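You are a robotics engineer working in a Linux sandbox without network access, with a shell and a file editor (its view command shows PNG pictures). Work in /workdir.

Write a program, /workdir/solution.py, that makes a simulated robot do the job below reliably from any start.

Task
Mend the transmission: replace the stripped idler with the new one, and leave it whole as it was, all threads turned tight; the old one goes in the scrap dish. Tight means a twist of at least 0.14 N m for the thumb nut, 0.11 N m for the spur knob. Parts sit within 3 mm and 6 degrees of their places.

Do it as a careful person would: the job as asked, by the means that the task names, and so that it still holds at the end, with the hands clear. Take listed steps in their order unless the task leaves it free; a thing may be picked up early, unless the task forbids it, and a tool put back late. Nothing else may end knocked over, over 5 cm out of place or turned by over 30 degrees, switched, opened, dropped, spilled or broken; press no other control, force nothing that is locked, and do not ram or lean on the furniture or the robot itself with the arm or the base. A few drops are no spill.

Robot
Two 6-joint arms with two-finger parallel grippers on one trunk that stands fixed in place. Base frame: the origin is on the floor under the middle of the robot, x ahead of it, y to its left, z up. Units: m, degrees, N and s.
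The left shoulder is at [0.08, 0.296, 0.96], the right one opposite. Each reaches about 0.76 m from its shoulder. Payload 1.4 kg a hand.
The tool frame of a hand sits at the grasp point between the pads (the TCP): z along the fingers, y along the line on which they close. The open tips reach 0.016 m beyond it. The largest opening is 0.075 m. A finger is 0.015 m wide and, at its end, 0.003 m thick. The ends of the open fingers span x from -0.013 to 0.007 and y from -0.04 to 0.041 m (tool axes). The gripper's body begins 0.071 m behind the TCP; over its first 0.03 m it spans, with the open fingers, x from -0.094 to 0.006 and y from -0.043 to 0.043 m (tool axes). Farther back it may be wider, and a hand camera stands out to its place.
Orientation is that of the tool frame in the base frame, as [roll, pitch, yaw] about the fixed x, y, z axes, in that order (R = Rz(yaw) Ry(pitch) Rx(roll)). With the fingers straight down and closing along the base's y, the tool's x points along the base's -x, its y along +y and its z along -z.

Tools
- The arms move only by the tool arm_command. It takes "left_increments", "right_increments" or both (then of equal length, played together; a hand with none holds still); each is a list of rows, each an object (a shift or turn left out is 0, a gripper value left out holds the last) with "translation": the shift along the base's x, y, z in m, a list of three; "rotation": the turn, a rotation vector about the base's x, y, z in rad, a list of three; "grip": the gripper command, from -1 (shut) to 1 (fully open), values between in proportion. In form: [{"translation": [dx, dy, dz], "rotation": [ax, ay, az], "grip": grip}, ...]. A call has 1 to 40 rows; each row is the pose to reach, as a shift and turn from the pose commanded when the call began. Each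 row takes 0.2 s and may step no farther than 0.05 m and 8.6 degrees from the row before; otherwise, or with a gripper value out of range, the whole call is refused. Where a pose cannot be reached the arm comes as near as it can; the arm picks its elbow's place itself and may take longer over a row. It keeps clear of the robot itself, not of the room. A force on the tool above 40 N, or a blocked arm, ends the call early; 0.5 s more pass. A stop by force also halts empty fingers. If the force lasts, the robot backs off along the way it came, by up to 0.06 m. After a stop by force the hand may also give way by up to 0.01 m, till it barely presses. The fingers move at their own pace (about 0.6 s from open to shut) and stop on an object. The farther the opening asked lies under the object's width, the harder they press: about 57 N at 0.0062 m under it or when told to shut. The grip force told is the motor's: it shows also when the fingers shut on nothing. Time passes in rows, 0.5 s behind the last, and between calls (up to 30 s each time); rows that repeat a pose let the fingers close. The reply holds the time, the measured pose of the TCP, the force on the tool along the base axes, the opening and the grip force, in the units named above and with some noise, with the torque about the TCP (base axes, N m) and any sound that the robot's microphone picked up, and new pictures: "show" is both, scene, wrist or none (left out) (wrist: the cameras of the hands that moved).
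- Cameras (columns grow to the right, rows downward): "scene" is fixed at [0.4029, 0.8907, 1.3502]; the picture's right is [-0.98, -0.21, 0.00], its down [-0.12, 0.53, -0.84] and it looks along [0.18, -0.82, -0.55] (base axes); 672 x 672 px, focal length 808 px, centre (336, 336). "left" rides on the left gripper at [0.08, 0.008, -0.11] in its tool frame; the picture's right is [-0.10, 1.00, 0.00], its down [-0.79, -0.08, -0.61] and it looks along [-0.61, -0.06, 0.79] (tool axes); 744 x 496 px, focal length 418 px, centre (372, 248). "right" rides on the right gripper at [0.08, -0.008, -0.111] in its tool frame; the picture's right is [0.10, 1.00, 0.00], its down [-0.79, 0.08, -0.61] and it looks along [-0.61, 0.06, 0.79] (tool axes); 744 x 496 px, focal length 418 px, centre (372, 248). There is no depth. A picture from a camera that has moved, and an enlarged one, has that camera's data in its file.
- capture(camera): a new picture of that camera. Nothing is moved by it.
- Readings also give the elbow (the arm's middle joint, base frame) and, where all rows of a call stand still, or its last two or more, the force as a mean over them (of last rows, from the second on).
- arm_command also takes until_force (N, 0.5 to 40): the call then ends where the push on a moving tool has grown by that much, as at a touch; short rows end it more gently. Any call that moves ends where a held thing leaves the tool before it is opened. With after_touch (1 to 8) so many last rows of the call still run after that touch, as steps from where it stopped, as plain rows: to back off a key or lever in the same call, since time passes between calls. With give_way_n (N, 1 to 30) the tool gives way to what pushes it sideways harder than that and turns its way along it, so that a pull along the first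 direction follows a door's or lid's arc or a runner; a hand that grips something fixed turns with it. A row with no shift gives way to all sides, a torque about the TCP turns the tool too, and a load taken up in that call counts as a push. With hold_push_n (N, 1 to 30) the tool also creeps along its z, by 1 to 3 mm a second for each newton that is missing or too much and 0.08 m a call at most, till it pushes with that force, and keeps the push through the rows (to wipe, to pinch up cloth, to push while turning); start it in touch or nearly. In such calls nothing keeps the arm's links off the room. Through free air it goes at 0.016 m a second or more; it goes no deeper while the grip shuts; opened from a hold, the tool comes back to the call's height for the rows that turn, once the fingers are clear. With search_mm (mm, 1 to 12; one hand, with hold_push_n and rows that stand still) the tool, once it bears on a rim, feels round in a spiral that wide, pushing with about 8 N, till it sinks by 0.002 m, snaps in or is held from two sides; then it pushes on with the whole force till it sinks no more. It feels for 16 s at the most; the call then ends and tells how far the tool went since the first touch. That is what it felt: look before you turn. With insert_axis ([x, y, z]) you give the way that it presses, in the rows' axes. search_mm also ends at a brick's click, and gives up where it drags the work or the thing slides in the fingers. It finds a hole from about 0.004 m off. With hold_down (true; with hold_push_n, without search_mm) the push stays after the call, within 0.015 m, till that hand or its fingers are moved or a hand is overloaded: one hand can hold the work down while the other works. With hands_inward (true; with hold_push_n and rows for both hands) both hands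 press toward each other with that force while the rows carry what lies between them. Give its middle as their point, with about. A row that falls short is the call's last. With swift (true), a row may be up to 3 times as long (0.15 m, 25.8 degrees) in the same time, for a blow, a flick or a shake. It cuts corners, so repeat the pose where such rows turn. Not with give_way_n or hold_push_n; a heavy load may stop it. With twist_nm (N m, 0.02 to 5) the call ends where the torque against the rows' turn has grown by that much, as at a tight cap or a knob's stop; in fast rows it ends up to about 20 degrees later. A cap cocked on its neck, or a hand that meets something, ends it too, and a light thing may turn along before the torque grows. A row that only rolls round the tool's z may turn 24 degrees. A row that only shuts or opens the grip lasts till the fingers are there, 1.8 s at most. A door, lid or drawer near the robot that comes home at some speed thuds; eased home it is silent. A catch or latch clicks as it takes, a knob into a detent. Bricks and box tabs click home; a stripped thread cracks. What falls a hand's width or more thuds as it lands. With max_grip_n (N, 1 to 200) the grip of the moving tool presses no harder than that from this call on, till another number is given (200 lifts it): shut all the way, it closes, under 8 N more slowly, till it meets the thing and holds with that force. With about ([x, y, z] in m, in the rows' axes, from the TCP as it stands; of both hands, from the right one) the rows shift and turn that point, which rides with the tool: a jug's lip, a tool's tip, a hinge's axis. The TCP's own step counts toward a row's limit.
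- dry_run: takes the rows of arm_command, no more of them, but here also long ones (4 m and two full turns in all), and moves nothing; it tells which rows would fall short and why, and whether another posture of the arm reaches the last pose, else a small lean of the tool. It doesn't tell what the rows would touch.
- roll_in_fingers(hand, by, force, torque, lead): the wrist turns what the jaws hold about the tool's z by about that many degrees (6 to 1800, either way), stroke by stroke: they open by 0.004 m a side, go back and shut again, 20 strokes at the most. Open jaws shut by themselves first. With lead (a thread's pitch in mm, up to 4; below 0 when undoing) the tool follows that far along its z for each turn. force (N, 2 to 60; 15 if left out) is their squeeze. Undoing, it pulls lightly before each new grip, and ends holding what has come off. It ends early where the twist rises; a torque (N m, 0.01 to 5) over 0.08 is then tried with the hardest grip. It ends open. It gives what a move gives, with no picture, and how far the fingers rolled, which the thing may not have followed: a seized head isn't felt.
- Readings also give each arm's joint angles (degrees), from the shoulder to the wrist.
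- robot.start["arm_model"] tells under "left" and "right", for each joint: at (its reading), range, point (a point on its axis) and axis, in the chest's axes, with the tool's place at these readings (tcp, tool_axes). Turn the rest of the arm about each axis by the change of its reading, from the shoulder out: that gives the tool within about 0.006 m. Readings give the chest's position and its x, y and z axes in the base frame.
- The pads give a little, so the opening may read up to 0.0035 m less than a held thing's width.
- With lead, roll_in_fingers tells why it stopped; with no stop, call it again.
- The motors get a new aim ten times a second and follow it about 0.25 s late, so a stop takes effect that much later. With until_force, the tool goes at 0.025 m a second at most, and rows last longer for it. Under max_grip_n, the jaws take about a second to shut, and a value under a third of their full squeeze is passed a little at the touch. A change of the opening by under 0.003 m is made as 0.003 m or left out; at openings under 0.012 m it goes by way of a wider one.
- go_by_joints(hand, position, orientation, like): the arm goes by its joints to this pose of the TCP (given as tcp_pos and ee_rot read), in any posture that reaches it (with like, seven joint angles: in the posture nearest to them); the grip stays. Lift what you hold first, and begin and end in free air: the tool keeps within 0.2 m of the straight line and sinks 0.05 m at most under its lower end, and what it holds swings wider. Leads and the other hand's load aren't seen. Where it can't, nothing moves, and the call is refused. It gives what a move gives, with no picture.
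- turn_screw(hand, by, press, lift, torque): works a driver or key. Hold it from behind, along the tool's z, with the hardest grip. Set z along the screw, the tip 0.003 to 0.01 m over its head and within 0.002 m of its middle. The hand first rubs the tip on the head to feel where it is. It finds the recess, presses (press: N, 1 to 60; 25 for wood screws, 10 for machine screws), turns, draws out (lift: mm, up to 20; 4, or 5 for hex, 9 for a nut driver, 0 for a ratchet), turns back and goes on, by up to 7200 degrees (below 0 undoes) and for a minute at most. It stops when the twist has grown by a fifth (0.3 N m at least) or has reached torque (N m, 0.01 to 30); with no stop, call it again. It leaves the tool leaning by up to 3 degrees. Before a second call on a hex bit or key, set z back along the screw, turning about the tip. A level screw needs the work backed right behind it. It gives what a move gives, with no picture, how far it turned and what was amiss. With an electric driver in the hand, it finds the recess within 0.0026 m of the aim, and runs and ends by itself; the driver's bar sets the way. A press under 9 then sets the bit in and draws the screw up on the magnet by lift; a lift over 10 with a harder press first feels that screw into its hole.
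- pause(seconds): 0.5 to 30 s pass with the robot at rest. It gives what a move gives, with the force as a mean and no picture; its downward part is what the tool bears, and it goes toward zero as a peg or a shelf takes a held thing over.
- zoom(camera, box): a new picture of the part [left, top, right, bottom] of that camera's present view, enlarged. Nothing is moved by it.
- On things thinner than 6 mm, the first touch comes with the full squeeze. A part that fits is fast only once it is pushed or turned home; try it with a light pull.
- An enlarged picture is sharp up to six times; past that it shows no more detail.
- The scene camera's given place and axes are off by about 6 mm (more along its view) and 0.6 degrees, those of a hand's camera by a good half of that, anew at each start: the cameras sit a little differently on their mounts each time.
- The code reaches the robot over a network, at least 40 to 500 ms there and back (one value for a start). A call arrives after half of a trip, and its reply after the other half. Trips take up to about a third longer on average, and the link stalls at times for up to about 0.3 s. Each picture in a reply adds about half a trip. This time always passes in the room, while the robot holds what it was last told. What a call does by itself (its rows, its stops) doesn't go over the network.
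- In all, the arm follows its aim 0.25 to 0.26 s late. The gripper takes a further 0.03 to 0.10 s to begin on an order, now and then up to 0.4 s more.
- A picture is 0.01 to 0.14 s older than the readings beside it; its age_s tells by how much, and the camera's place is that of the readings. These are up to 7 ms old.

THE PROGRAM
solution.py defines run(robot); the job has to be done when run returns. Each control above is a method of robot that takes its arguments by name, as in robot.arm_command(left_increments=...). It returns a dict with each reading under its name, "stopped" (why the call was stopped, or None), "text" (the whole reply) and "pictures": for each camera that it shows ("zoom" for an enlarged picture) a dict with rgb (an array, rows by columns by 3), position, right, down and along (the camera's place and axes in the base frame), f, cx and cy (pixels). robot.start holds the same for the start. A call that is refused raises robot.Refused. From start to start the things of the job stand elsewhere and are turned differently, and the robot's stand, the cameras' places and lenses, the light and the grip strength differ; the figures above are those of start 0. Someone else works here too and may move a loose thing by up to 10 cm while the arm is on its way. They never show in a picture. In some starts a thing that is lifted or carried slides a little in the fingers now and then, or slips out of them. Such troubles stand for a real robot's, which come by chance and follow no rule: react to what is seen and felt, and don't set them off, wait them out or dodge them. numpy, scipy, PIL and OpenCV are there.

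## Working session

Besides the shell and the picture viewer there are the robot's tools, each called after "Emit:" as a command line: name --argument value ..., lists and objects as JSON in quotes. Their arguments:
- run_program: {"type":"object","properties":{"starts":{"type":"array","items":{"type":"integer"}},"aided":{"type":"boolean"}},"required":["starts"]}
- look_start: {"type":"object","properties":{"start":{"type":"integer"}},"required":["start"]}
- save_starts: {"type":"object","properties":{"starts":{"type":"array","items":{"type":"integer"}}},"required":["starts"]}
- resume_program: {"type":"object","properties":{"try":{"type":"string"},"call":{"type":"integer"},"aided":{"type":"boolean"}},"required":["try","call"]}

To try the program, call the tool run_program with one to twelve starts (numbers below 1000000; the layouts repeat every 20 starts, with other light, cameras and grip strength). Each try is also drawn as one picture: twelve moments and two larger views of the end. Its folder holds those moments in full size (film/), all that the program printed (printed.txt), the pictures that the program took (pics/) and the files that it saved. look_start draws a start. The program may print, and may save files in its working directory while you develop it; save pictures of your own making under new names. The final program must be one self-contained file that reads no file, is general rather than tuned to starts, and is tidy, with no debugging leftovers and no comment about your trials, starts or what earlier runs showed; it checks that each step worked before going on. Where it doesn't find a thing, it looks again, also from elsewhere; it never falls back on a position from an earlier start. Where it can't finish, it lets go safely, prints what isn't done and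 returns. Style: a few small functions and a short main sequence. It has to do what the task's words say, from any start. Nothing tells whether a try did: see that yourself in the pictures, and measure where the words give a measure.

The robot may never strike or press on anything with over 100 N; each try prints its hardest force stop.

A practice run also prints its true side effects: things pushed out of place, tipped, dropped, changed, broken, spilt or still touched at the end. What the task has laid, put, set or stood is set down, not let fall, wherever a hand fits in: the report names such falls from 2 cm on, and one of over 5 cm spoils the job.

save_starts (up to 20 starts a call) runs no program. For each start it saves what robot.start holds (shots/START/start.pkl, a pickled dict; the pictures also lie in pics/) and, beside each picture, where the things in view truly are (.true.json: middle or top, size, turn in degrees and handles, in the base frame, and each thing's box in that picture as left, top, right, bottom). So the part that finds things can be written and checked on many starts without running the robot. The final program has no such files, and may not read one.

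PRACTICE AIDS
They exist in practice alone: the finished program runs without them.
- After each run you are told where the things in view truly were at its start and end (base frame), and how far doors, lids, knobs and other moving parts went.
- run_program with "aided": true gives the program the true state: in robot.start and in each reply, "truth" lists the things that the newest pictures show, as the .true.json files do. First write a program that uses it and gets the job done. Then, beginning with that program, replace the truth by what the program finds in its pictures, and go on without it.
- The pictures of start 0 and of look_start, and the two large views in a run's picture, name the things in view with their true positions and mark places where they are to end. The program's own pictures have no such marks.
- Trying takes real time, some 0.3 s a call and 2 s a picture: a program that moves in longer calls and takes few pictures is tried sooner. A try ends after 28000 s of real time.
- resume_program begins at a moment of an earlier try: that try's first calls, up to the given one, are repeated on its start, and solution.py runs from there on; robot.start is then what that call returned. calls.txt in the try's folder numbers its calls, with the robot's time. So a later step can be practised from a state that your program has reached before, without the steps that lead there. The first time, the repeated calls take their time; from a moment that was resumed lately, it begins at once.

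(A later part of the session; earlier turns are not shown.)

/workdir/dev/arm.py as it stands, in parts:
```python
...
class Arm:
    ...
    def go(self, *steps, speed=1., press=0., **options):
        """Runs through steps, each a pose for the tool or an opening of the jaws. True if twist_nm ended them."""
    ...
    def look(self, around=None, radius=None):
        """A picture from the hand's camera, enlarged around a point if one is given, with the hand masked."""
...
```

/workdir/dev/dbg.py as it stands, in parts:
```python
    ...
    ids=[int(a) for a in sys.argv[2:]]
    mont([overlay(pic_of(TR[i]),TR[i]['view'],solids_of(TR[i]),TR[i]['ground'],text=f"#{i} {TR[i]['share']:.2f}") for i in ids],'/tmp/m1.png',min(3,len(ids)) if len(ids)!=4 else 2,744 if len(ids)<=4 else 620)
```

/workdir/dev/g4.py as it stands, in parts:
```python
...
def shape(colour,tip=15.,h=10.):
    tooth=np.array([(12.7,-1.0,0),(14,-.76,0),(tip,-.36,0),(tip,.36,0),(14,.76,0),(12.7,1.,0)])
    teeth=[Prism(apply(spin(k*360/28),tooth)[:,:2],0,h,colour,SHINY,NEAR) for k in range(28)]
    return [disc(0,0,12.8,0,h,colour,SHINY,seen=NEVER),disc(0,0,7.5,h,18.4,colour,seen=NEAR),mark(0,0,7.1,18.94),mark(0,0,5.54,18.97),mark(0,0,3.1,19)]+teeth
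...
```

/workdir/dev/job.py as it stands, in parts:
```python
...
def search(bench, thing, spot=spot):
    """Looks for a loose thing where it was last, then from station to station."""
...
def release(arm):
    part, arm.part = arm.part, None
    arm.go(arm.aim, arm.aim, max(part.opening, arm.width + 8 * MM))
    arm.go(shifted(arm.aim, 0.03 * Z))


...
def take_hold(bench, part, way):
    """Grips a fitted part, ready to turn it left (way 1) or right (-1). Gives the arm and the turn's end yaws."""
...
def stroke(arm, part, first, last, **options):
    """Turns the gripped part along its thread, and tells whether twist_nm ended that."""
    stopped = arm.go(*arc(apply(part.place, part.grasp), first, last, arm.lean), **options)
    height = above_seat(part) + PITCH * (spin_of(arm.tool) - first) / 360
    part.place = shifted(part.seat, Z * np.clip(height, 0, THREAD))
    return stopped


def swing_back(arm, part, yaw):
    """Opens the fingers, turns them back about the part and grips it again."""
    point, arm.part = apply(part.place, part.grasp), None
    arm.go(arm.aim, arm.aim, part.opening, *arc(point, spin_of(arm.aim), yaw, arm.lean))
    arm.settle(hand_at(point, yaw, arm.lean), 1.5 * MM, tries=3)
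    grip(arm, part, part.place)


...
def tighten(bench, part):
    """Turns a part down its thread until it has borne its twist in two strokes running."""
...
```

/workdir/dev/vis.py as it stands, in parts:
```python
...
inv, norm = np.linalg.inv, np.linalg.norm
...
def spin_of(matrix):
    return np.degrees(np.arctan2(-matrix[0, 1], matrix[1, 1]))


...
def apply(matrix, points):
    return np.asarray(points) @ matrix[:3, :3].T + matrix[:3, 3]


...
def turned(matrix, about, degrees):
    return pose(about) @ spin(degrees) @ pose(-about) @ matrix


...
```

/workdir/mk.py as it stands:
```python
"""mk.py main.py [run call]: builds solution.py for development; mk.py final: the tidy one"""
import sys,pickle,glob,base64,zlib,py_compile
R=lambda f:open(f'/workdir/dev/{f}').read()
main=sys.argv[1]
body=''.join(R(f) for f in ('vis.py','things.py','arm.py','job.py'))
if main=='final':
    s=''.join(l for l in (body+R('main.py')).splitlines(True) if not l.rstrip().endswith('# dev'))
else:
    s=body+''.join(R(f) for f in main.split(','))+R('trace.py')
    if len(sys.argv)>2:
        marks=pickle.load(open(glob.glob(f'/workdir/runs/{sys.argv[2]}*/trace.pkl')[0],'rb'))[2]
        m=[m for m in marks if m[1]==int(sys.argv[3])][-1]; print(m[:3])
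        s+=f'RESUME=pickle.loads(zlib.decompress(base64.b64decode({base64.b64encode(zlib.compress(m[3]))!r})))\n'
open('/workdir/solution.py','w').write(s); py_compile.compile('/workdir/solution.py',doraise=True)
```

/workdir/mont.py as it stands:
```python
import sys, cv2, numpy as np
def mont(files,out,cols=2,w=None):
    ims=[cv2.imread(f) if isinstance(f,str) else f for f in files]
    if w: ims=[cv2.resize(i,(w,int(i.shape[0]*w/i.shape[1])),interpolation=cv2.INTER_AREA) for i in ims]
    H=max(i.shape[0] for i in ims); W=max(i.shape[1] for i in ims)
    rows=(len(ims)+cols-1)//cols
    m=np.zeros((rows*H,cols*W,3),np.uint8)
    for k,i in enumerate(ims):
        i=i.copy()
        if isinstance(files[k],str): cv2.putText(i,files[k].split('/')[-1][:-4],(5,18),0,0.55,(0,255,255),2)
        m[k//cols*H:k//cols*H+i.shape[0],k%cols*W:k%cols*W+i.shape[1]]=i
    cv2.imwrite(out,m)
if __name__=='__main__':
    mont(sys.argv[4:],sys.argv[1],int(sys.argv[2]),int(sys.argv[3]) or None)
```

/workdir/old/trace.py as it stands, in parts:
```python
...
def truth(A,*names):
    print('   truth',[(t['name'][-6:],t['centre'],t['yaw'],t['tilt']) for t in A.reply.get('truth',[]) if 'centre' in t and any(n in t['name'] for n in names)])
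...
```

View /workdir/runs/043_start116/film.png

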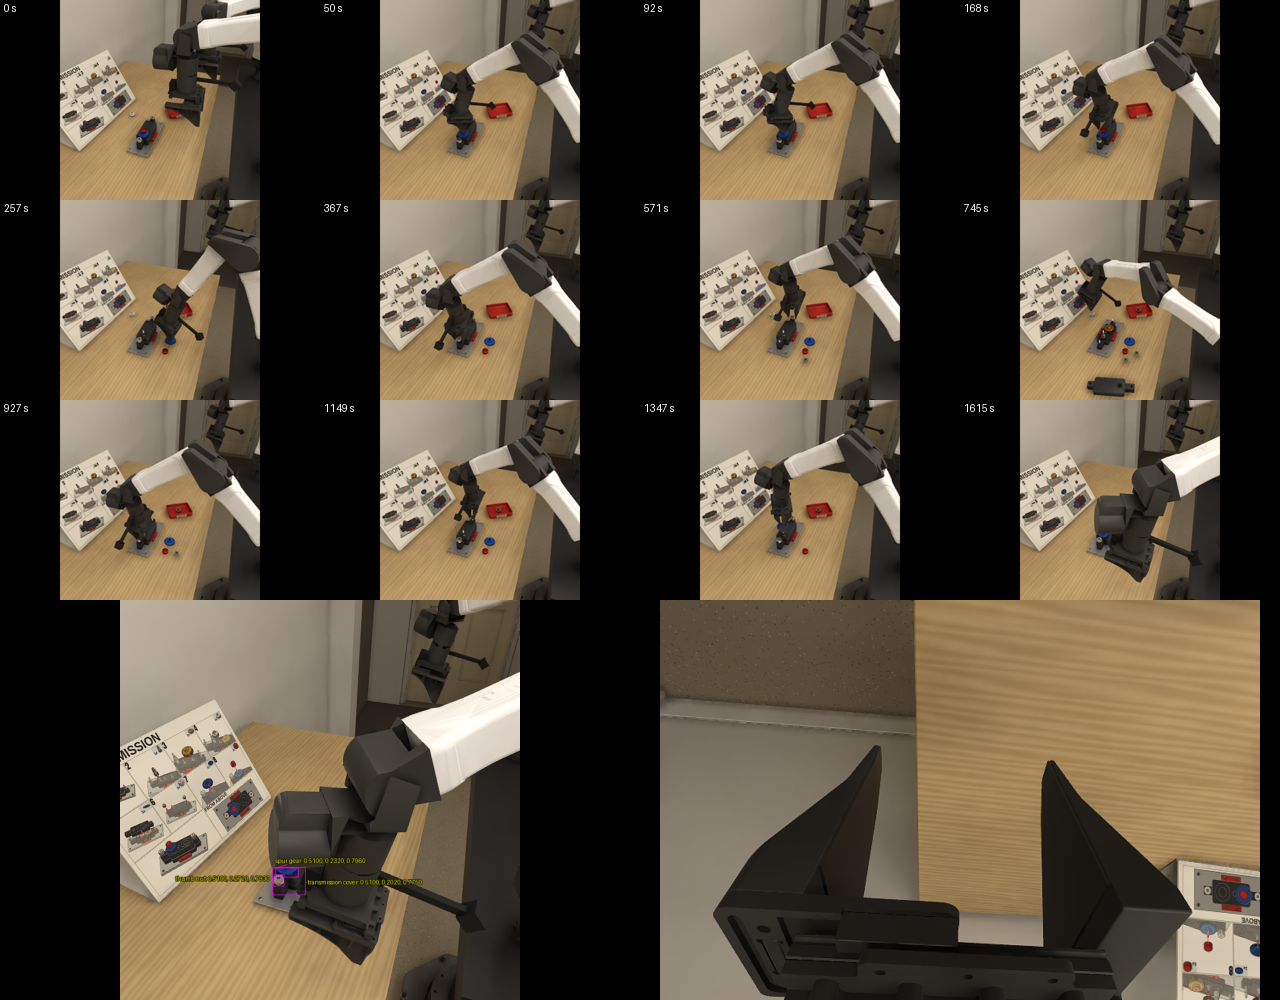

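```bash
cd /workdir; python3 - <<'E'
import cv2,glob,json,numpy as np
from mont import mont
ims=[]
for f in ('07_745s','10_1347s'):
    im=cv2.imread(f'runs/043_start116/film/{f}.png'); h=im.shape[0]
    c=im[int(.45*h):int(.85*h),int(.3*h):int(.75*h)]; c=cv2.resize(c,(600,533),interpolation=cv2.INTER_CUBIC); cv2.putText(c,'116 '+f,(5,22),0,.7,(0,255,255),2); ims.append(c)
im=cv2.imread('runs/043_start119/film.png')[:600]; ims2=cv2.resize(im,(1200,562))
cv2.imwrite('/tmp/m1.png',np.vstack([np.hstack(ims),ims2]))
E
grep -n "go_by_joints\|stop" runs/043_start119/calls.txt | head; python3 - <<'E'
import glob,re,numpy as np
R={'nut':[],'knob':[]}
for f in sorted(glob.glob('/workdir/runs/04[012]*/log.txt')):
    part=None;last=None
    for l in open(f):
        m=re.search(r'\] grip (.*?) \|.*Tz (\S+)',l)
        if m: part='knob' if 'knob' in m[1] else 'nut'; t0=float(m[2])
        m=re.search(r'\] stroke (\d) (\S+) .*Tz (\S+)',l)
        if m and m[1]=='2': R[part].append(float(m[3])-t0)
for k,v in R.items(): print(k,len(v),'torque change after the last stop: min/median/max',np.round(np.percentile(np.abs(v),[0,50,100]),2))
E
grep -h "torque grew" -m2 runs/042_start61/log.txt | cut -c1-260; grep -h "stroke [12]" runs/042_start61/log.txt | cut -c1-200; grep -il crack runs/04*/log.txt
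```

```text
279:279 615.0 s go_by_joints
nut 28 torque change after the last stop: min/median/max [0.   0.06 0.2 ]
knob 14 torque change after the last stop: min/median/max [0.03 0.1  0.18]
[701] STOPPED stopped in row 4 (left hand): the torque grew by the amount asked; the commanded pose is now the measured one
[704] STOPPED stopped in row 2 (left hand): the torque grew by the amount asked; the commanded pose is now the measured one
[701] stroke 1 23.8 46.1 | l t1396 pads [ 0.3 71.4 59.2] lag [0. 0. 0.] -0.0 F [-0.9  0.  -0.3] Tz -0.08 w 18.3 sq 53.3
[704] stroke 2 41.9 46.1 | l t1400 pads [ 0.1 71.7 57.5] lag [0. 0. 0.] -0.0 F [-0.9  1.3 -0.1] Tz -0.07 w 18.5 sq 53.1
[827] stroke 1 24.2 46.4 | l t1679 pads [ -0.5 -69.8  59.4] lag [0. 0. 0.] 0.0 F [-1.7  3.5 -3.8] Tz -0.06 w 18.3 sq 52.8
[831] stroke 2 40.8 46.3 | l t1684 pads [  0.2 -68.5  56.5] lag [0. 0. 0.] -0.0 F [-3.3  2.7 -0.1] Tz -0.11 w 18.5 sq 53.1
[964] stroke 1 -85.5 63.4 | l t1975 pads [-0.5 28.8 72.6] lag [0. 0. 0.] 0.0 F [ 1.9 -0.6  0.8] Tz -0.12 w 22.7 sq 53.1
[967] stroke 2 40.7 63.4 | l t1982 pads [ 0.4 31.8 72.5] lag [0. 0. 0.] 0.0 F [-1.5  0.5 -0.6] Tz -0.16 w 22.4 sq 52.8
```

View /tmp/m1.png

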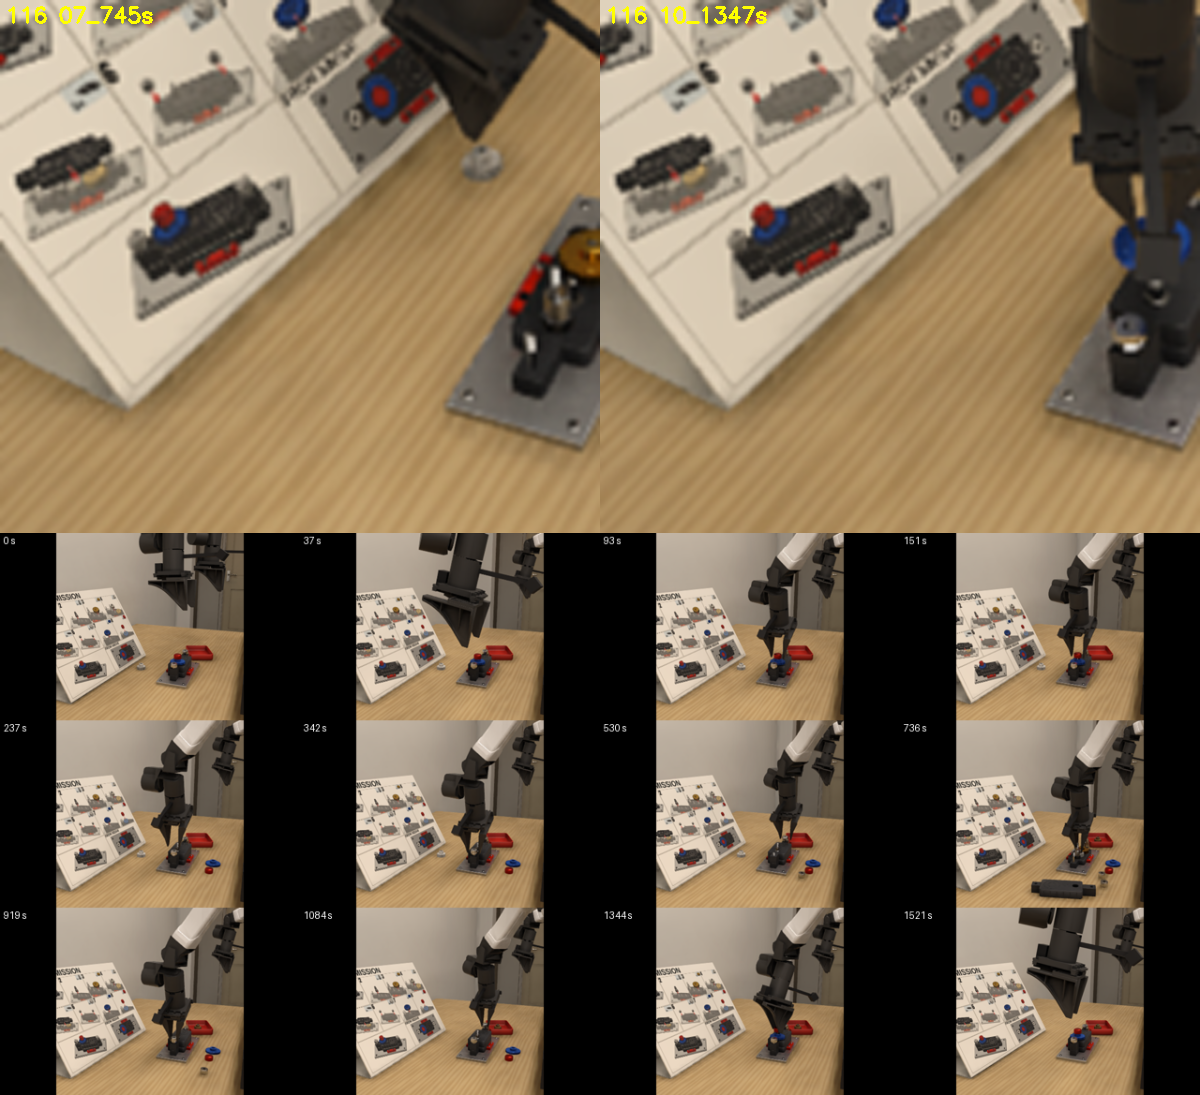

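```bash
cd /workdir; python3 - <<'E'
import cv2,numpy as np
ims=[]
for f in ('07_745s','10_1347s'):
    im=cv2.imread(f'runs/043_start116/film/{f}.png'); h,w=im.shape[:2]
    c=im[int(.45*h):int(.9*h),int(.38*w):int(.72*w)]; c=cv2.resize(c,(560,int(560*c.shape[0]/c.shape[1])),interpolation=cv2.INTER_CUBIC); cv2.putText(c,'116 '+f,(5,22),0,.7,(0,255,255),2); ims.append(c)
cv2.imwrite('/tmp/m1.png',np.hstack(ims))
E
sed -n 270,282p runs/043_start119/calls.txt | tr '\n' ';'; ls runs/043_start119/pics | head -0
cat > dev/x13.py <<'E'


def probe(bench, part):
    def true_yaw():
        arm.look(apply(part.place, part.grasp), 0.03); s = SPY[0]
        key = 'thumb nut' if 'nut' in part.name else part.name
        ts = sorted([t for t in s.last if t['name'] == key], key=lambda t: norm(t['centre'] - s.truth['origin'] - part.seat[:3, 3]))
        return ts[0]['yaw'] if ts else None
    arm, first, last = take_hold(bench, part, -1)
    point = apply(part.place, part.grasp)
    print('PROBE', part.name, 'before', true_yaw(), 'Tz', arm.twist)
    for k in range(1, 12):
        h = turned(arm.aim, point, -0.7); arm.go(h, h, h)
        print('PROBE', k, 'Tz', arm.twist, 'F', arm.reply['left_wrist_force'], 'tool %.1f' % spin_of(arm.tool), 'true', true_yaw())
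        if abs(arm.twist) > 0.55: break
    for k in range(1, 26):
        h = turned(arm.aim, point, 0.7); arm.go(h, h, h)
        print('PROBE back', k, 'Tz', arm.twist, 'tool %.1f' % spin_of(arm.tool), 'true', true_yaw())
    release(arm)
    for k in range(1, 6):
        h = turned(arm.aim, point, -0.7); arm.go(h, h, h)
        print('PROBE free', k, 'Tz', arm.twist)


def plan(bench, _plan=plan):
    return _plan(bench) + [('probe', probe, bench.parts[i]) for i in (0, 2, 3)]
E
grep "== step 15" runs/041_start71/log.txt; c=$(grep "== step 15" runs/041_start71/log.txt | sed -E 's/\[([0-9]+)\].*/\1/'); python3 mk.py main.py,x13.py 041_start71 $c
```

```text
270 604.6 s zoom;271 605.6 s arm_command;272 606.3 s arm_command;273 607.5 s arm_command;274 608.2 s arm_command;275 609.7 s arm_command;276 611.5 s arm_command;277 612.5 s arm_command;278 614.2 s arm_command;279 615.0 s go_by_joints;280 618.0 s arm_command;281 618.0 s capture;282 618.2 s zoom;[803] == step 15
('step 15', 803, 15)
```

View /tmp/m1.png

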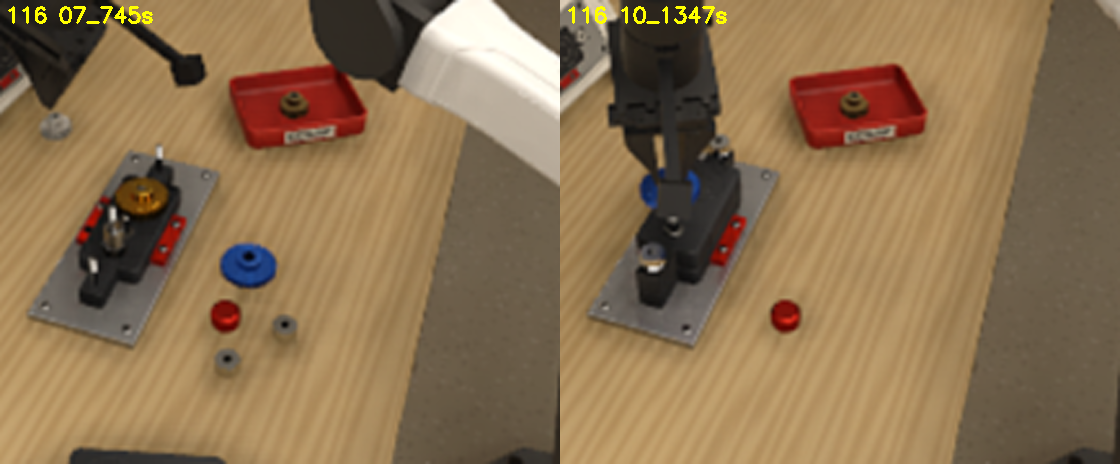

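Emit:
resume_program --try "041_start71" --call 803 --aided true

```text
start 71: the program ran to its end; ended at 1978 s after 389 calls; force stops 0; side effects: none; picture: runs/044_start71/film.png
truly, at the start (base frame, m): idler middle [0.611, -0.004, 0.749], turned -132.0 degrees; transmission cover middle [0.56, 0.152, 0.775], turned -90.0 degrees; spur gear middle [0.56, 0.182, 0.796], turned -90.0 degrees; thumb nut middle [0.56, 0.222, 0.793], turned -90.0 degrees; thumb nut middle [0.56, 0.082, 0.793], turned -90.0 degrees; spur knob middle [0.56, 0.182, 0.81], turned -90.0 degrees; gear scrap top [0.502, -0.125, 0.744], turned -103.0 degrees; scrap dish middle [0.502, -0.125, 0.752], turned -103.0 degrees
truly, at the end (base frame, m): transmission cover middle [0.56, 0.152, 0.775], turned -90.0 degrees; spur gear middle [0.56, 0.182, 0.796], turned -89.0 degrees; thumb nut middle [0.56, 0.222, 0.793], turned -24.0 degrees; thumb nut middle [0.56, 0.082, 0.793], turned -100.0 degrees; spur knob middle [0.56, 0.182, 0.81], turned -143.0 degrees; stripped idler middle [0.513, -0.122, 0.753], turned -114.0 degrees; gear scrap top [0.502, -0.125, 0.744], turned -103.0 degrees; scrap dish middle [0.502, -0.125, 0.752], turned -103.0 degrees
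```

```bash
cd /workdir; cp bak/final_043.py solution.py; grep PROBE runs/044_start71/log.txt | sed -E 's/PROBE //; s/ F \[[^]]*\]//; s/ tool / @/; s/ true / ->/; s/Tz //' | awk '/before/{printf "\n"} {printf "%s | ",$0}' | fold -w 220; echo; grep -n "heard\|crack" runs/044_start71/log.txt
```

```text
spur knob before -148.0 0.01 | 1 0.11 @44.8 ->-148.0 | 2 0.16 @44.7 ->-148.0 | 3 0.21 @44.1 ->-149.0 | 4 0.22 @43.9 ->-149.0 | 5 0.22 @43.0 ->-150.0 | 6 0.17 @42.5 ->-150.0 | 7 0.28 @42.1 ->-151.0 | 8 0.47 @41.9 ->-151.0
 | 9 0.44 @41.5 ->-151.0 | 10 0.48 @41.0 ->-151.0 | 11 0.53 @40.6 ->-151.0 | back 1 0.44 @40.7 ->-151.0 | back 2 0.32 @40.7 ->-151.0 | back 3 0.23 @40.7 ->-151.0 | back 4 0.17 @40.9 ->-151.0 | back 5 0.05 @41.1 ->-150.0 
| back 6 0.03 @41.4 ->-150.0 | back 7 -0.01 @41.6 ->-150.0 | back 8 -0.19 @42.3 ->-150.0 | back 9 -0.19 @42.5 ->-150.0 | back 10 -0.13 @43.4 ->-150.0 | back 11 -0.13 @44.1 ->-149.0 | back 12 -0.15 @44.8 ->-149.0 | back 1
3 -0.18 @45.4 ->-148.0 | back 14 -0.11 @46.0 ->-148.0 | back 15 -0.16 @46.7 ->-147.0 | back 16 -0.17 @47.4 ->-147.0 | back 17 -0.09 @48.3 ->-146.0 | back 18 -0.15 @49.2 ->-146.0 | back 19 -0.19 @49.8 ->-145.0 | back 20 -
0.25 @50.5 ->-145.0 | back 21 -0.2 @51.3 ->-144.0 | back 22 -0.17 @51.8 ->-144.0 | back 23 -0.18 @52.4 ->-143.0 | back 24 -0.15 @53.2 ->-143.0 | back 25 -0.12 @53.7 ->-142.0 | free 1 -0.02 | free 2 0.03 | free 3 -0.02 | 
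free 4 0.0 | free 5 0.05 | 
left thumb nut before -39.0 -0.02 | 1 0.03 @44.9 ->-38.0 | 2 0.07 @44.4 ->-39.0 | 3 0.1 @43.8 ->-39.0 | 4 0.13 @43.1 ->-39.0 | 5 0.08 @42.5 ->-39.0 | 6 0.13 @41.9 ->-39.0 | 7 0.1 @41.0 ->-39.0 | 8 0.09 @40.7 ->-39.0 | 9 
0.15 @40.0 ->-39.0 | 10 0.24 @39.1 ->-39.0 | 11 0.15 @38.6 ->-40.0 | back 1 0.0 @38.6 ->-40.0 | back 2 0.01 @38.6 ->-40.0 | back 3 -0.03 @38.8 ->-40.0 | back 4 -0.06 @38.9 ->-39.0 | back 5 -0.18 @39.2 ->-39.0 | back 6 -0
.11 @40.2 ->-38.0 | back 7 -0.09 @40.6 ->-38.0 | back 8 -0.12 @41.4 ->-37.0 | back 9 -0.12 @42.1 ->-36.0 | back 10 -0.11 @43.0 ->-35.0 | back 11 -0.08 @43.9 ->-34.0 | back 12 -0.11 @44.3 ->-34.0 | back 13 -0.07 @45.2 ->-
33.0 | back 14 -0.11 @45.6 ->-33.0 | back 15 -0.12 @46.5 ->-32.0 | back 16 -0.11 @47.5 ->-31.0 | back 17 -0.1 @47.9 ->-30.0 | back 18 -0.11 @48.9 ->-29.0 | back 19 -0.09 @49.8 ->-28.0 | back 20 -0.09 @50.3 ->-28.0 | back
 21 -0.1 @51.1 ->-27.0 | back 22 -0.06 @52.1 ->-26.0 | back 23 -0.11 @52.3 ->-26.0 | back 24 -0.05 @53.2 ->-25.0 | back 25 -0.09 @54.0 ->-24.0 | free 1 0.04 | free 2 0.01 | free 3 0.01 | free 4 -0.01 | free 5 0.02 | 
right thumb nut before -114.0 -0.01 | 1 0.07 @30.0 ->-114.0 | 2 0.2 @29.2 ->-114.0 | 3 0.21 @28.6 ->-114.0 | 4 0.04 @28.0 ->-114.0 | 5 0.14 @27.5 ->-114.0 | 6 0.2 @27.0 ->-114.0 | 7 0.08 @26.4 ->-114.0 | 8 0.18 @25.5 ->-
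115.0 | 9 0.08 @24.9 ->-115.0 | 10 0.04 @24.1 ->-115.0 | 11 0.08 @23.3 ->-116.0 | back 1 0.01 @23.2 ->-116.0 | back 2 -0.04 @23.4 ->-116.0 | back 3 -0.06 @24.1 ->-115.0 | back 4 -0.07 @24.2 ->-115.0 | back 5 -0.1 @24.4 -
>-115.0 | back 6 -0.04 @25.8 ->-113.0 | back 7 -0.08 @25.9 ->-113.0 | back 8 -0.11 @26.8 ->-112.0 | back 9 -0.09 @27.2 ->-112.0 | back 10 -0.15 @28.0 ->-111.0 | back 11 -0.08 @28.6 ->-111.0 | back 12 -0.13 @29.2 ->-110.0
 | back 13 -0.08 @30.0 ->-109.0 | back 14 -0.06 @31.3 ->-108.0 | back 15 -0.09 @31.6 ->-107.0 | back 16 -0.1 @32.5 ->-107.0 | back 17 -0.08 @32.6 ->-106.0 | back 18 -0.06 @33.4 ->-106.0 | back 19 0.0 @34.9 ->-104.0 | bac
k 20 -0.01 @35.2 ->-104.0 | back 21 -0.06 @36.0 ->-103.0 | back 22 -0.05 @36.9 ->-102.0 | back 23 -0.16 @37.5 ->-101.0 | back 24 -0.09 @38.6 ->-100.0 | back 25 -0.03 @38.6 ->-100.0 | free 1 0.0 | free 2 0.01 | free 3 0.0
2 | free 4 -0.01 | free 5 0.02 | 
```

```bash
cd /workdir; cat > dev/x13.py <<'E'


def probe(bench, part):
    def true_yaw():
        arm.look(apply(part.place, part.grasp), 0.03); s = SPY[0]
        key = 'thumb nut' if 'nut' in part.name else part.name
        ts = sorted([t for t in s.last if t['name'] == key], key=lambda t: norm(t['centre'] - s.truth['origin'] - part.seat[:3, 3]))
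        return ts[0]['yaw'] if ts else None
    def loosen():
        swing_back(arm, part, last); stroke(arm, part, last, first, press=2); swing_back(arm, part, first)
    arm, first, last = take_hold(bench, part, -1)
    print('PROBE', part.name, 'delivered', true_yaw())
    loosen(); print('PROBE loosened', true_yaw())
    release(arm); tighten(bench, part); print('PROBE NORMAL', true_yaw())
    arm, first, last = take_hold(bench, part, -1)
    loosen(); print('PROBE loosened', true_yaw())
    for t in (0.05, 0.08, 0.11, 0.14, 0.17, 0.2, 0.25):
        for _ in range(3):
            s = stroke(arm, part, first, last, press=3, twist_nm=t, speed=0.15)
            print('PROBE', t, 'stop' if s else 'through', 'tool %.0f' % (spin_of(arm.tool) - first), 'Tz', arm.twist, 'true', true_yaw())
            swing_back(arm, part, first)
            if s: break
    release(arm)


def plan(bench, _plan=plan):
    return _plan(bench)[:2] + [('probe', probe, bench.parts[i]) for i in (2, 3, 0)]
E
python3 mk.py main.py,x13.py
```

```text
(no output)
```

Emit:
run_program --starts '[60,61,63,67]' --aided true

```text
start 60: the program ran to its end; ended at 537 s after 320 calls; force stops 0; side effects: none; picture: runs/045_start60/film.png
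truly, at the start (base frame, m): idler middle [0.559, 0.036, 0.749], turned 127.0 degrees; transmission cover middle [0.56, 0.202, 0.775], turned -90.0 degrees; spur gear middle [0.56, 0.232, 0.796], turned -90.0 degrees; thumb nut middle [0.56, 0.272, 0.793], turned -90.0 degrees; thumb nut middle [0.56, 0.132, 0.793], turned -90.0 degrees; spur knob middle [0.56, 0.232, 0.81], turned -90.0 degrees; gear scrap top [0.528, -0.086, 0.744], turned -138.0 degrees; scrap dish middle [0.528, -0.086, 0.752], turned -138.0 degrees
truly, at the end (base frame, m): idler middle [0.559, 0.036, 0.749], turned 127.0 degrees; transmission cover middle [0.56, 0.202, 0.775], turned -90.0 degrees; spur gear middle [0.56, 0.231, 0.796], turned -2.0 degrees; thumb nut middle [0.56, 0.272, 0.793], turned -112.0 degrees; thumb nut middle [0.56, 0.132, 0.793], turned -113.0 degrees; spur knob middle [0.56, 0.232, 0.81], turned -90.0 degrees; gear scrap top [0.528, -0.086, 0.744], turned -138.0 degrees

start 61: the program ran to its end; ended at 554 s after 300 calls; force stops 0; side effects: none; picture: runs/045_start61/film.png
truly, at the start (base frame, m): idler middle [0.286, 0.04, 0.749], turned -134.0 degrees; transmission cover middle [0.41, 0.102, 0.775], turned -90.0 degrees; spur gear middle [0.41, 0.132, 0.796], turned -90.0 degrees; thumb nut middle [0.41, 0.172, 0.793], turned -90.0 degrees; thumb nut middle [0.41, 0.032, 0.793], turned -90.0 degrees; spur knob middle [0.41, 0.132, 0.81], turned -90.0 degrees; gear scrap top [0.442, -0.207, 0.744], turned -76.0 degrees; scrap dish middle [0.442, -0.207, 0.752], turned -76.0 degrees; leaflet middle [0.712, 0.115, 0.873], turned -74.0 degrees
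truly, at the end (base frame, m): idler middle [0.286, 0.04, 0.749], turned -134.0 degrees; transmission cover middle [0.41, 0.102, 0.775], turned -90.0 degrees; spur gear middle [0.41, 0.132, 0.796], turned -73.0 degrees; thumb nut middle [0.41, 0.172, 0.793], turned -110.0 degrees; thumb nut middle [0.41, 0.032, 0.793], turned -110.0 degrees; spur knob middle [0.41, 0.132, 0.81], turned -90.0 degrees; gear scrap top [0.442, -0.207, 0.744], turned -76.0 degrees; scrap dish middle [0.442, -0.207, 0.752], turned -76.0 degrees

start 63: the program ran to its end; ended at 524 s after 297 calls; force stops 0; side effects: none; picture: runs/045_start63/film.png
truly, at the start (base frame, m): idler middle [0.337, 0.302, 0.749], turned -113.0 degrees; transmission cover middle [0.51, 0.202, 0.775], turned -90.0 degrees; spur gear middle [0.51, 0.232, 0.796], turned -90.0 degrees; thumb nut middle [0.51, 0.272, 0.793], turned -90.0 degrees; thumb nut middle [0.51, 0.132, 0.793], turned -90.0 degrees; spur knob middle [0.51, 0.232, 0.81], turned -90.0 degrees; gear scrap top [0.498, -0.032, 0.744], turned 52.0 degrees; scrap dish middle [0.498, -0.032, 0.752], turned 52.0 degrees
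truly, at the end (base frame, m): idler middle [0.337, 0.302, 0.749], turned -113.0 degrees; transmission cover middle [0.51, 0.202, 0.775], turned -90.0 degrees; spur gear middle [0.51, 0.232, 0.796], turned 8.0 degrees; thumb nut middle [0.51, 0.272, 0.793], turned -113.0 degrees; thumb nut middle [0.51, 0.132, 0.793], turned -111.0 degrees; spur knob middle [0.51, 0.232, 0.81], turned -90.0 degrees; gear scrap top [0.498, -0.032, 0.744], turned 52.0 degrees

start 67: the program ran to its end; ended at 596 s after 289 calls; force stops 0; side effects: none; picture: runs/045_start67/film.png
truly, at the start (base frame, m): idler middle [0.324, -0.003, 0.749], turned 34.0 degrees; transmission cover middle [0.36, 0.152, 0.775], turned -90.0 degrees; spur gear middle [0.36, 0.182, 0.796], turned -90.0 degrees; thumb nut middle [0.36, 0.222, 0.793], turned -90.0 degrees; thumb nut middle [0.36, 0.082, 0.793], turned -90.0 degrees; spur knob middle [0.36, 0.182, 0.81], turned -90.0 degrees; gear scrap top [0.462, -0.045, 0.744], turned -99.0 degrees; scrap dish middle [0.462, -0.045, 0.752], turned -99.0 degrees; leaflet middle [0.639, 0.171, 0.873], turned -87.0 degrees
truly, at the end (base frame, m): idler middle [0.324, -0.003, 0.749], turned 34.0 degrees; transmission cover middle [0.36, 0.152, 0.775], turned -90.0 degrees; spur gear middle [0.36, 0.181, 0.796], turned -35.0 degrees; thumb nut middle [0.36, 0.222, 0.793], turned -114.0 degrees; thumb nut middle [0.36, 0.082, 0.793], turned -111.0 degrees; spur knob middle [0.36, 0.182, 0.81], turned -90.0 degrees; gear scrap top [0.462, -0.045, 0.744], turned -99.0 degrees
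```

```bash
cd /workdir; cp bak/final_043.py solution.py; for d in runs/045_*; do echo "== $d"; grep PROBE $d/log.txt | sed -E 's/PROBE //; s/ true / ->/; s/\.0$//' | awk '/delivered/{printf "\n"} {printf "%s | ",$0}'; echo; grep "heard\|crack" $d/log.txt; done
```

```text
== runs/045_start60

left thumb nut delivered -90 | loosened 29 | NORMAL -117 | loosened -1 | 0.05 stop tool -15 Tz 0.0 ->-16 | 0.08 stop tool -84 Tz 0.02 ->-99 | 0.11 stop tool -1 Tz -0.01 ->-100 | 0.14 stop tool -9 Tz -0.03 ->-104 | 0.17 stop tool -5 Tz -0.04 ->-108 | 0.2 stop tool -2 Tz -0.03 ->-110 | 0.25 stop tool -3 Tz -0.1 ->-113 | 
right thumb nut delivered -90 | loosened 29 | NORMAL -110 | loosened 2 | 0.05 stop tool -93 Tz 0.01 ->-93 | 0.08 stop tool -2 Tz -0.05 ->-94 | 0.11 stop tool -1 Tz -0.01 ->-95 | 0.14 stop tool -8 Tz -0.03 ->-101 | 0.17 stop tool -11 Tz -0.02 ->-104 | 0.2 stop tool -11 Tz -0.06 ->-107 | 0.25 stop tool -23 Tz -0.03 ->-113 | 
spur knob delivered -90 | loosened 29 | NORMAL -86 | loosened 32 | 0.05 stop tool -25 Tz -0.04 ->6 | 0.08 stop tool -80 Tz -0.11 ->-78 | 0.11 stop tool -4 Tz -0.06 ->-82 | 0.14 stop tool -1 Tz 0.01 ->-83 | 0.17 stop tool -7 Tz 0.04 ->-90 | 0.2 stop tool -0 Tz 0.03 ->-90 | 0.25 stop tool -0 Tz 0.01 ->-90 | 
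== runs/045_start61

left thumb nut delivered -90 | loosened 45 | NORMAL -113 | loosened 24 | 0.05 stop tool -5 Tz -0.03 ->18 | 0.08 stop tool -118 Tz -0.06 ->-98 | 0.11 stop tool -1 Tz -0.04 ->-99 | 0.14 stop tool -4 Tz -0.03 ->-102 | 0.17 stop tool -3 Tz -0.01 ->-105 | 0.2 stop tool -2 Tz -0.07 ->-106 | 0.25 stop tool -4 Tz -0.03 ->-110 | 
right thumb nut delivered -90 | loosened 45 | NORMAL -118 | loosened 17 | 0.05 stop tool -109 Tz -0.03 ->-91 | 0.08 stop tool -5 Tz 0.03 ->-95 | 0.11 stop tool -1 Tz -0.06 ->-96 | 0.14 stop tool -13 Tz 0.0 ->-104 | 0.17 stop tool -0 Tz -0.03 ->-105 | 0.2 stop tool -2 Tz -0.03 ->-106 | 0.25 stop tool -5 Tz -0.05 ->-110 | 
spur knob delivered -90 | loosened 44 | NORMAL -87 | loosened 48 | 0.05 stop tool -1 Tz -0.03 ->46 | 0.08 stop tool -128 Tz -0.09 ->-79 | 0.11 stop tool -0 Tz -0.11 ->-80 | 0.14 stop tool -1 Tz -0.01 ->-81 | 0.17 stop tool -4 Tz -0.1 ->-85 | 0.2 stop tool -5 Tz -0.06 ->-90 | 0.25 stop tool -0 Tz -0.05 ->-90 | 
== runs/045_start63

left thumb nut delivered -90 | loosened 44 | NORMAL -120 | loosened 0 | 0.05 stop tool -10 Tz -0.09 ->-10 | 0.08 stop tool -96 Tz 0.01 ->-100 | 0.11 stop tool -1 Tz -0.01 ->-101 | 0.14 stop tool -4 Tz -0.05 ->-104 | 0.17 stop tool -2 Tz -0.05 ->-106 | 0.2 stop tool -2 Tz 0.03 ->-108 | 0.25 stop tool -6 Tz -0.05 ->-113 | 
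right thumb nut delivered -90 | loosened 45 | NORMAL -119 | loosened 15 | 0.05 stop tool -13 Tz -0.02 ->2 | 0.08 stop tool -104 Tz 0.0 ->-102 | 0.11 stop tool -0 Tz -0.05 ->-103 | 0.14 stop tool -1 Tz 0.02 ->-104 | 0.17 stop tool -0 Tz -0.1 ->-104 | 0.2 stop tool -6 Tz -0.06 ->-109 | 0.25 stop tool -2 Tz 0.01 ->-111 | 
spur knob delivered -90 | loosened 45 | NORMAL -86 | loosened 49 | 0.05 stop tool -123 Tz -0.06 ->-70 | 0.08 stop tool -4 Tz -0.1 ->-74 | 0.11 stop tool -3 Tz -0.03 ->-78 | 0.14 stop tool -1 Tz -0.07 ->-79 | 0.17 stop tool -5 Tz -0.06 ->-84 | 0.2 stop tool -6 Tz 0.0 ->-90 | 0.25 stop tool -1 Tz -0.05 ->-90 | 
== runs/045_start67

left thumb nut delivered -90 | loosened 45 | NORMAL -113 | loosened 23 | 0.05 stop tool -124 Tz -0.06 ->-95 | 0.08 stop tool -1 Tz -0.04 ->-96 | 0.11 stop tool -5 Tz 0.02 ->-101 | 0.14 stop tool -1 Tz -0.05 ->-102 | 0.17 stop tool -4 Tz -0.03 ->-106 | 0.2 stop tool -2 Tz -0.05 ->-108 | 0.25 stop tool -7 Tz 0.0 ->-114 | 
right thumb nut delivered -90 | loosened 45 | NORMAL -115 | loosened 20 | 0.05 stop tool -26 Tz 0.0 ->-6 | 0.08 stop tool -100 Tz -0.1 ->-101 | 0.11 stop tool -0 Tz -0.02 ->-101 | 0.14 stop tool -1 Tz 0.01 ->-102 | 0.17 stop tool -1 Tz 0.02 ->-103 | 0.2 stop tool -5 Tz -0.04 ->-107 | 0.25 stop tool -4 Tz -0.01 ->-111 | 
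spur knob delivered -90 | loosened 44 | NORMAL -84 | loosened 51 | 0.05 stop tool -129 Tz -0.07 ->-73 | 0.08 stop tool -1 Tz -0.08 ->-74 | 0.11 stop tool -1 Tz 0.0 ->-75 | 0.14 stop tool -4 Tz -0.1 ->-79 | 0.17 stop tool -5 Tz -0.08 ->-83 | 0.2 stop tool -7 Tz -0.03 ->-90 | 0.25 stop tool -1 Tz -0.02 ->-90 | 
```

```bash
cd /workdir; cmp solution.py bak/final_043.py && echo same; grep -n "twist" dev/things.py dev/job.py dev/arm.py | head -60; ls runs | tail -5
```

```text
same
dev/things.py:38:    yaws: the hand's yaws that have room at its seat; twist: what it is tightened with (N m), if it has a thread.
dev/things.py:40:    likeness, teeth, period, twist, rock, yaws, tilts = 0.5, 0, 0, 0, 7, range(-90, 46, 15), (90,)
dev/things.py:51:    colour, twist, post, grasp, width, opening = RED, 0.17, 73 * MM, 8 * MM * Z, 22.6 * MM, 37 * MM
dev/things.py:64:    colour, twist, post, grasp, width, opening = WHITE, 0.2, 56 * MM, 10.5 * MM * Z, 18.7 * MM, 33 * MM
dev/job.py:588:    """Turns the gripped part along its thread, and tells whether twist_nm ended that."""
dev/job.py:625:    if part.twist:
dev/job.py:689:        if part.twist or part.teeth and stuck:
dev/job.py:704:    home = shifted(part.seat, THREAD * Z) if part.twist else part.seat
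dev/job.py:730:    return part.fitted and above_seat(part) < PLAY + (THREAD if part.twist else 0)
dev/job.py:734:    """Turns a part down its thread until it has borne its twist in two strokes running."""
dev/job.py:738:        stops = stops + 1 if stroke(arm, part, first, last, press=3, twist_nm=part.twist) else 0
dev/job.py:751:    if part.twist:
dev/arm.py:63:        self.width, self.push, self.twist = read['grip_width'], read['wrist_force'][2], read['ft_torque'][2]
dev/arm.py:119:        """Runs through steps, each a pose for the tool or an opening of the jaws. True if twist_nm ended them."""
044_start71
045_start60
045_start61
045_start63
045_start67
```

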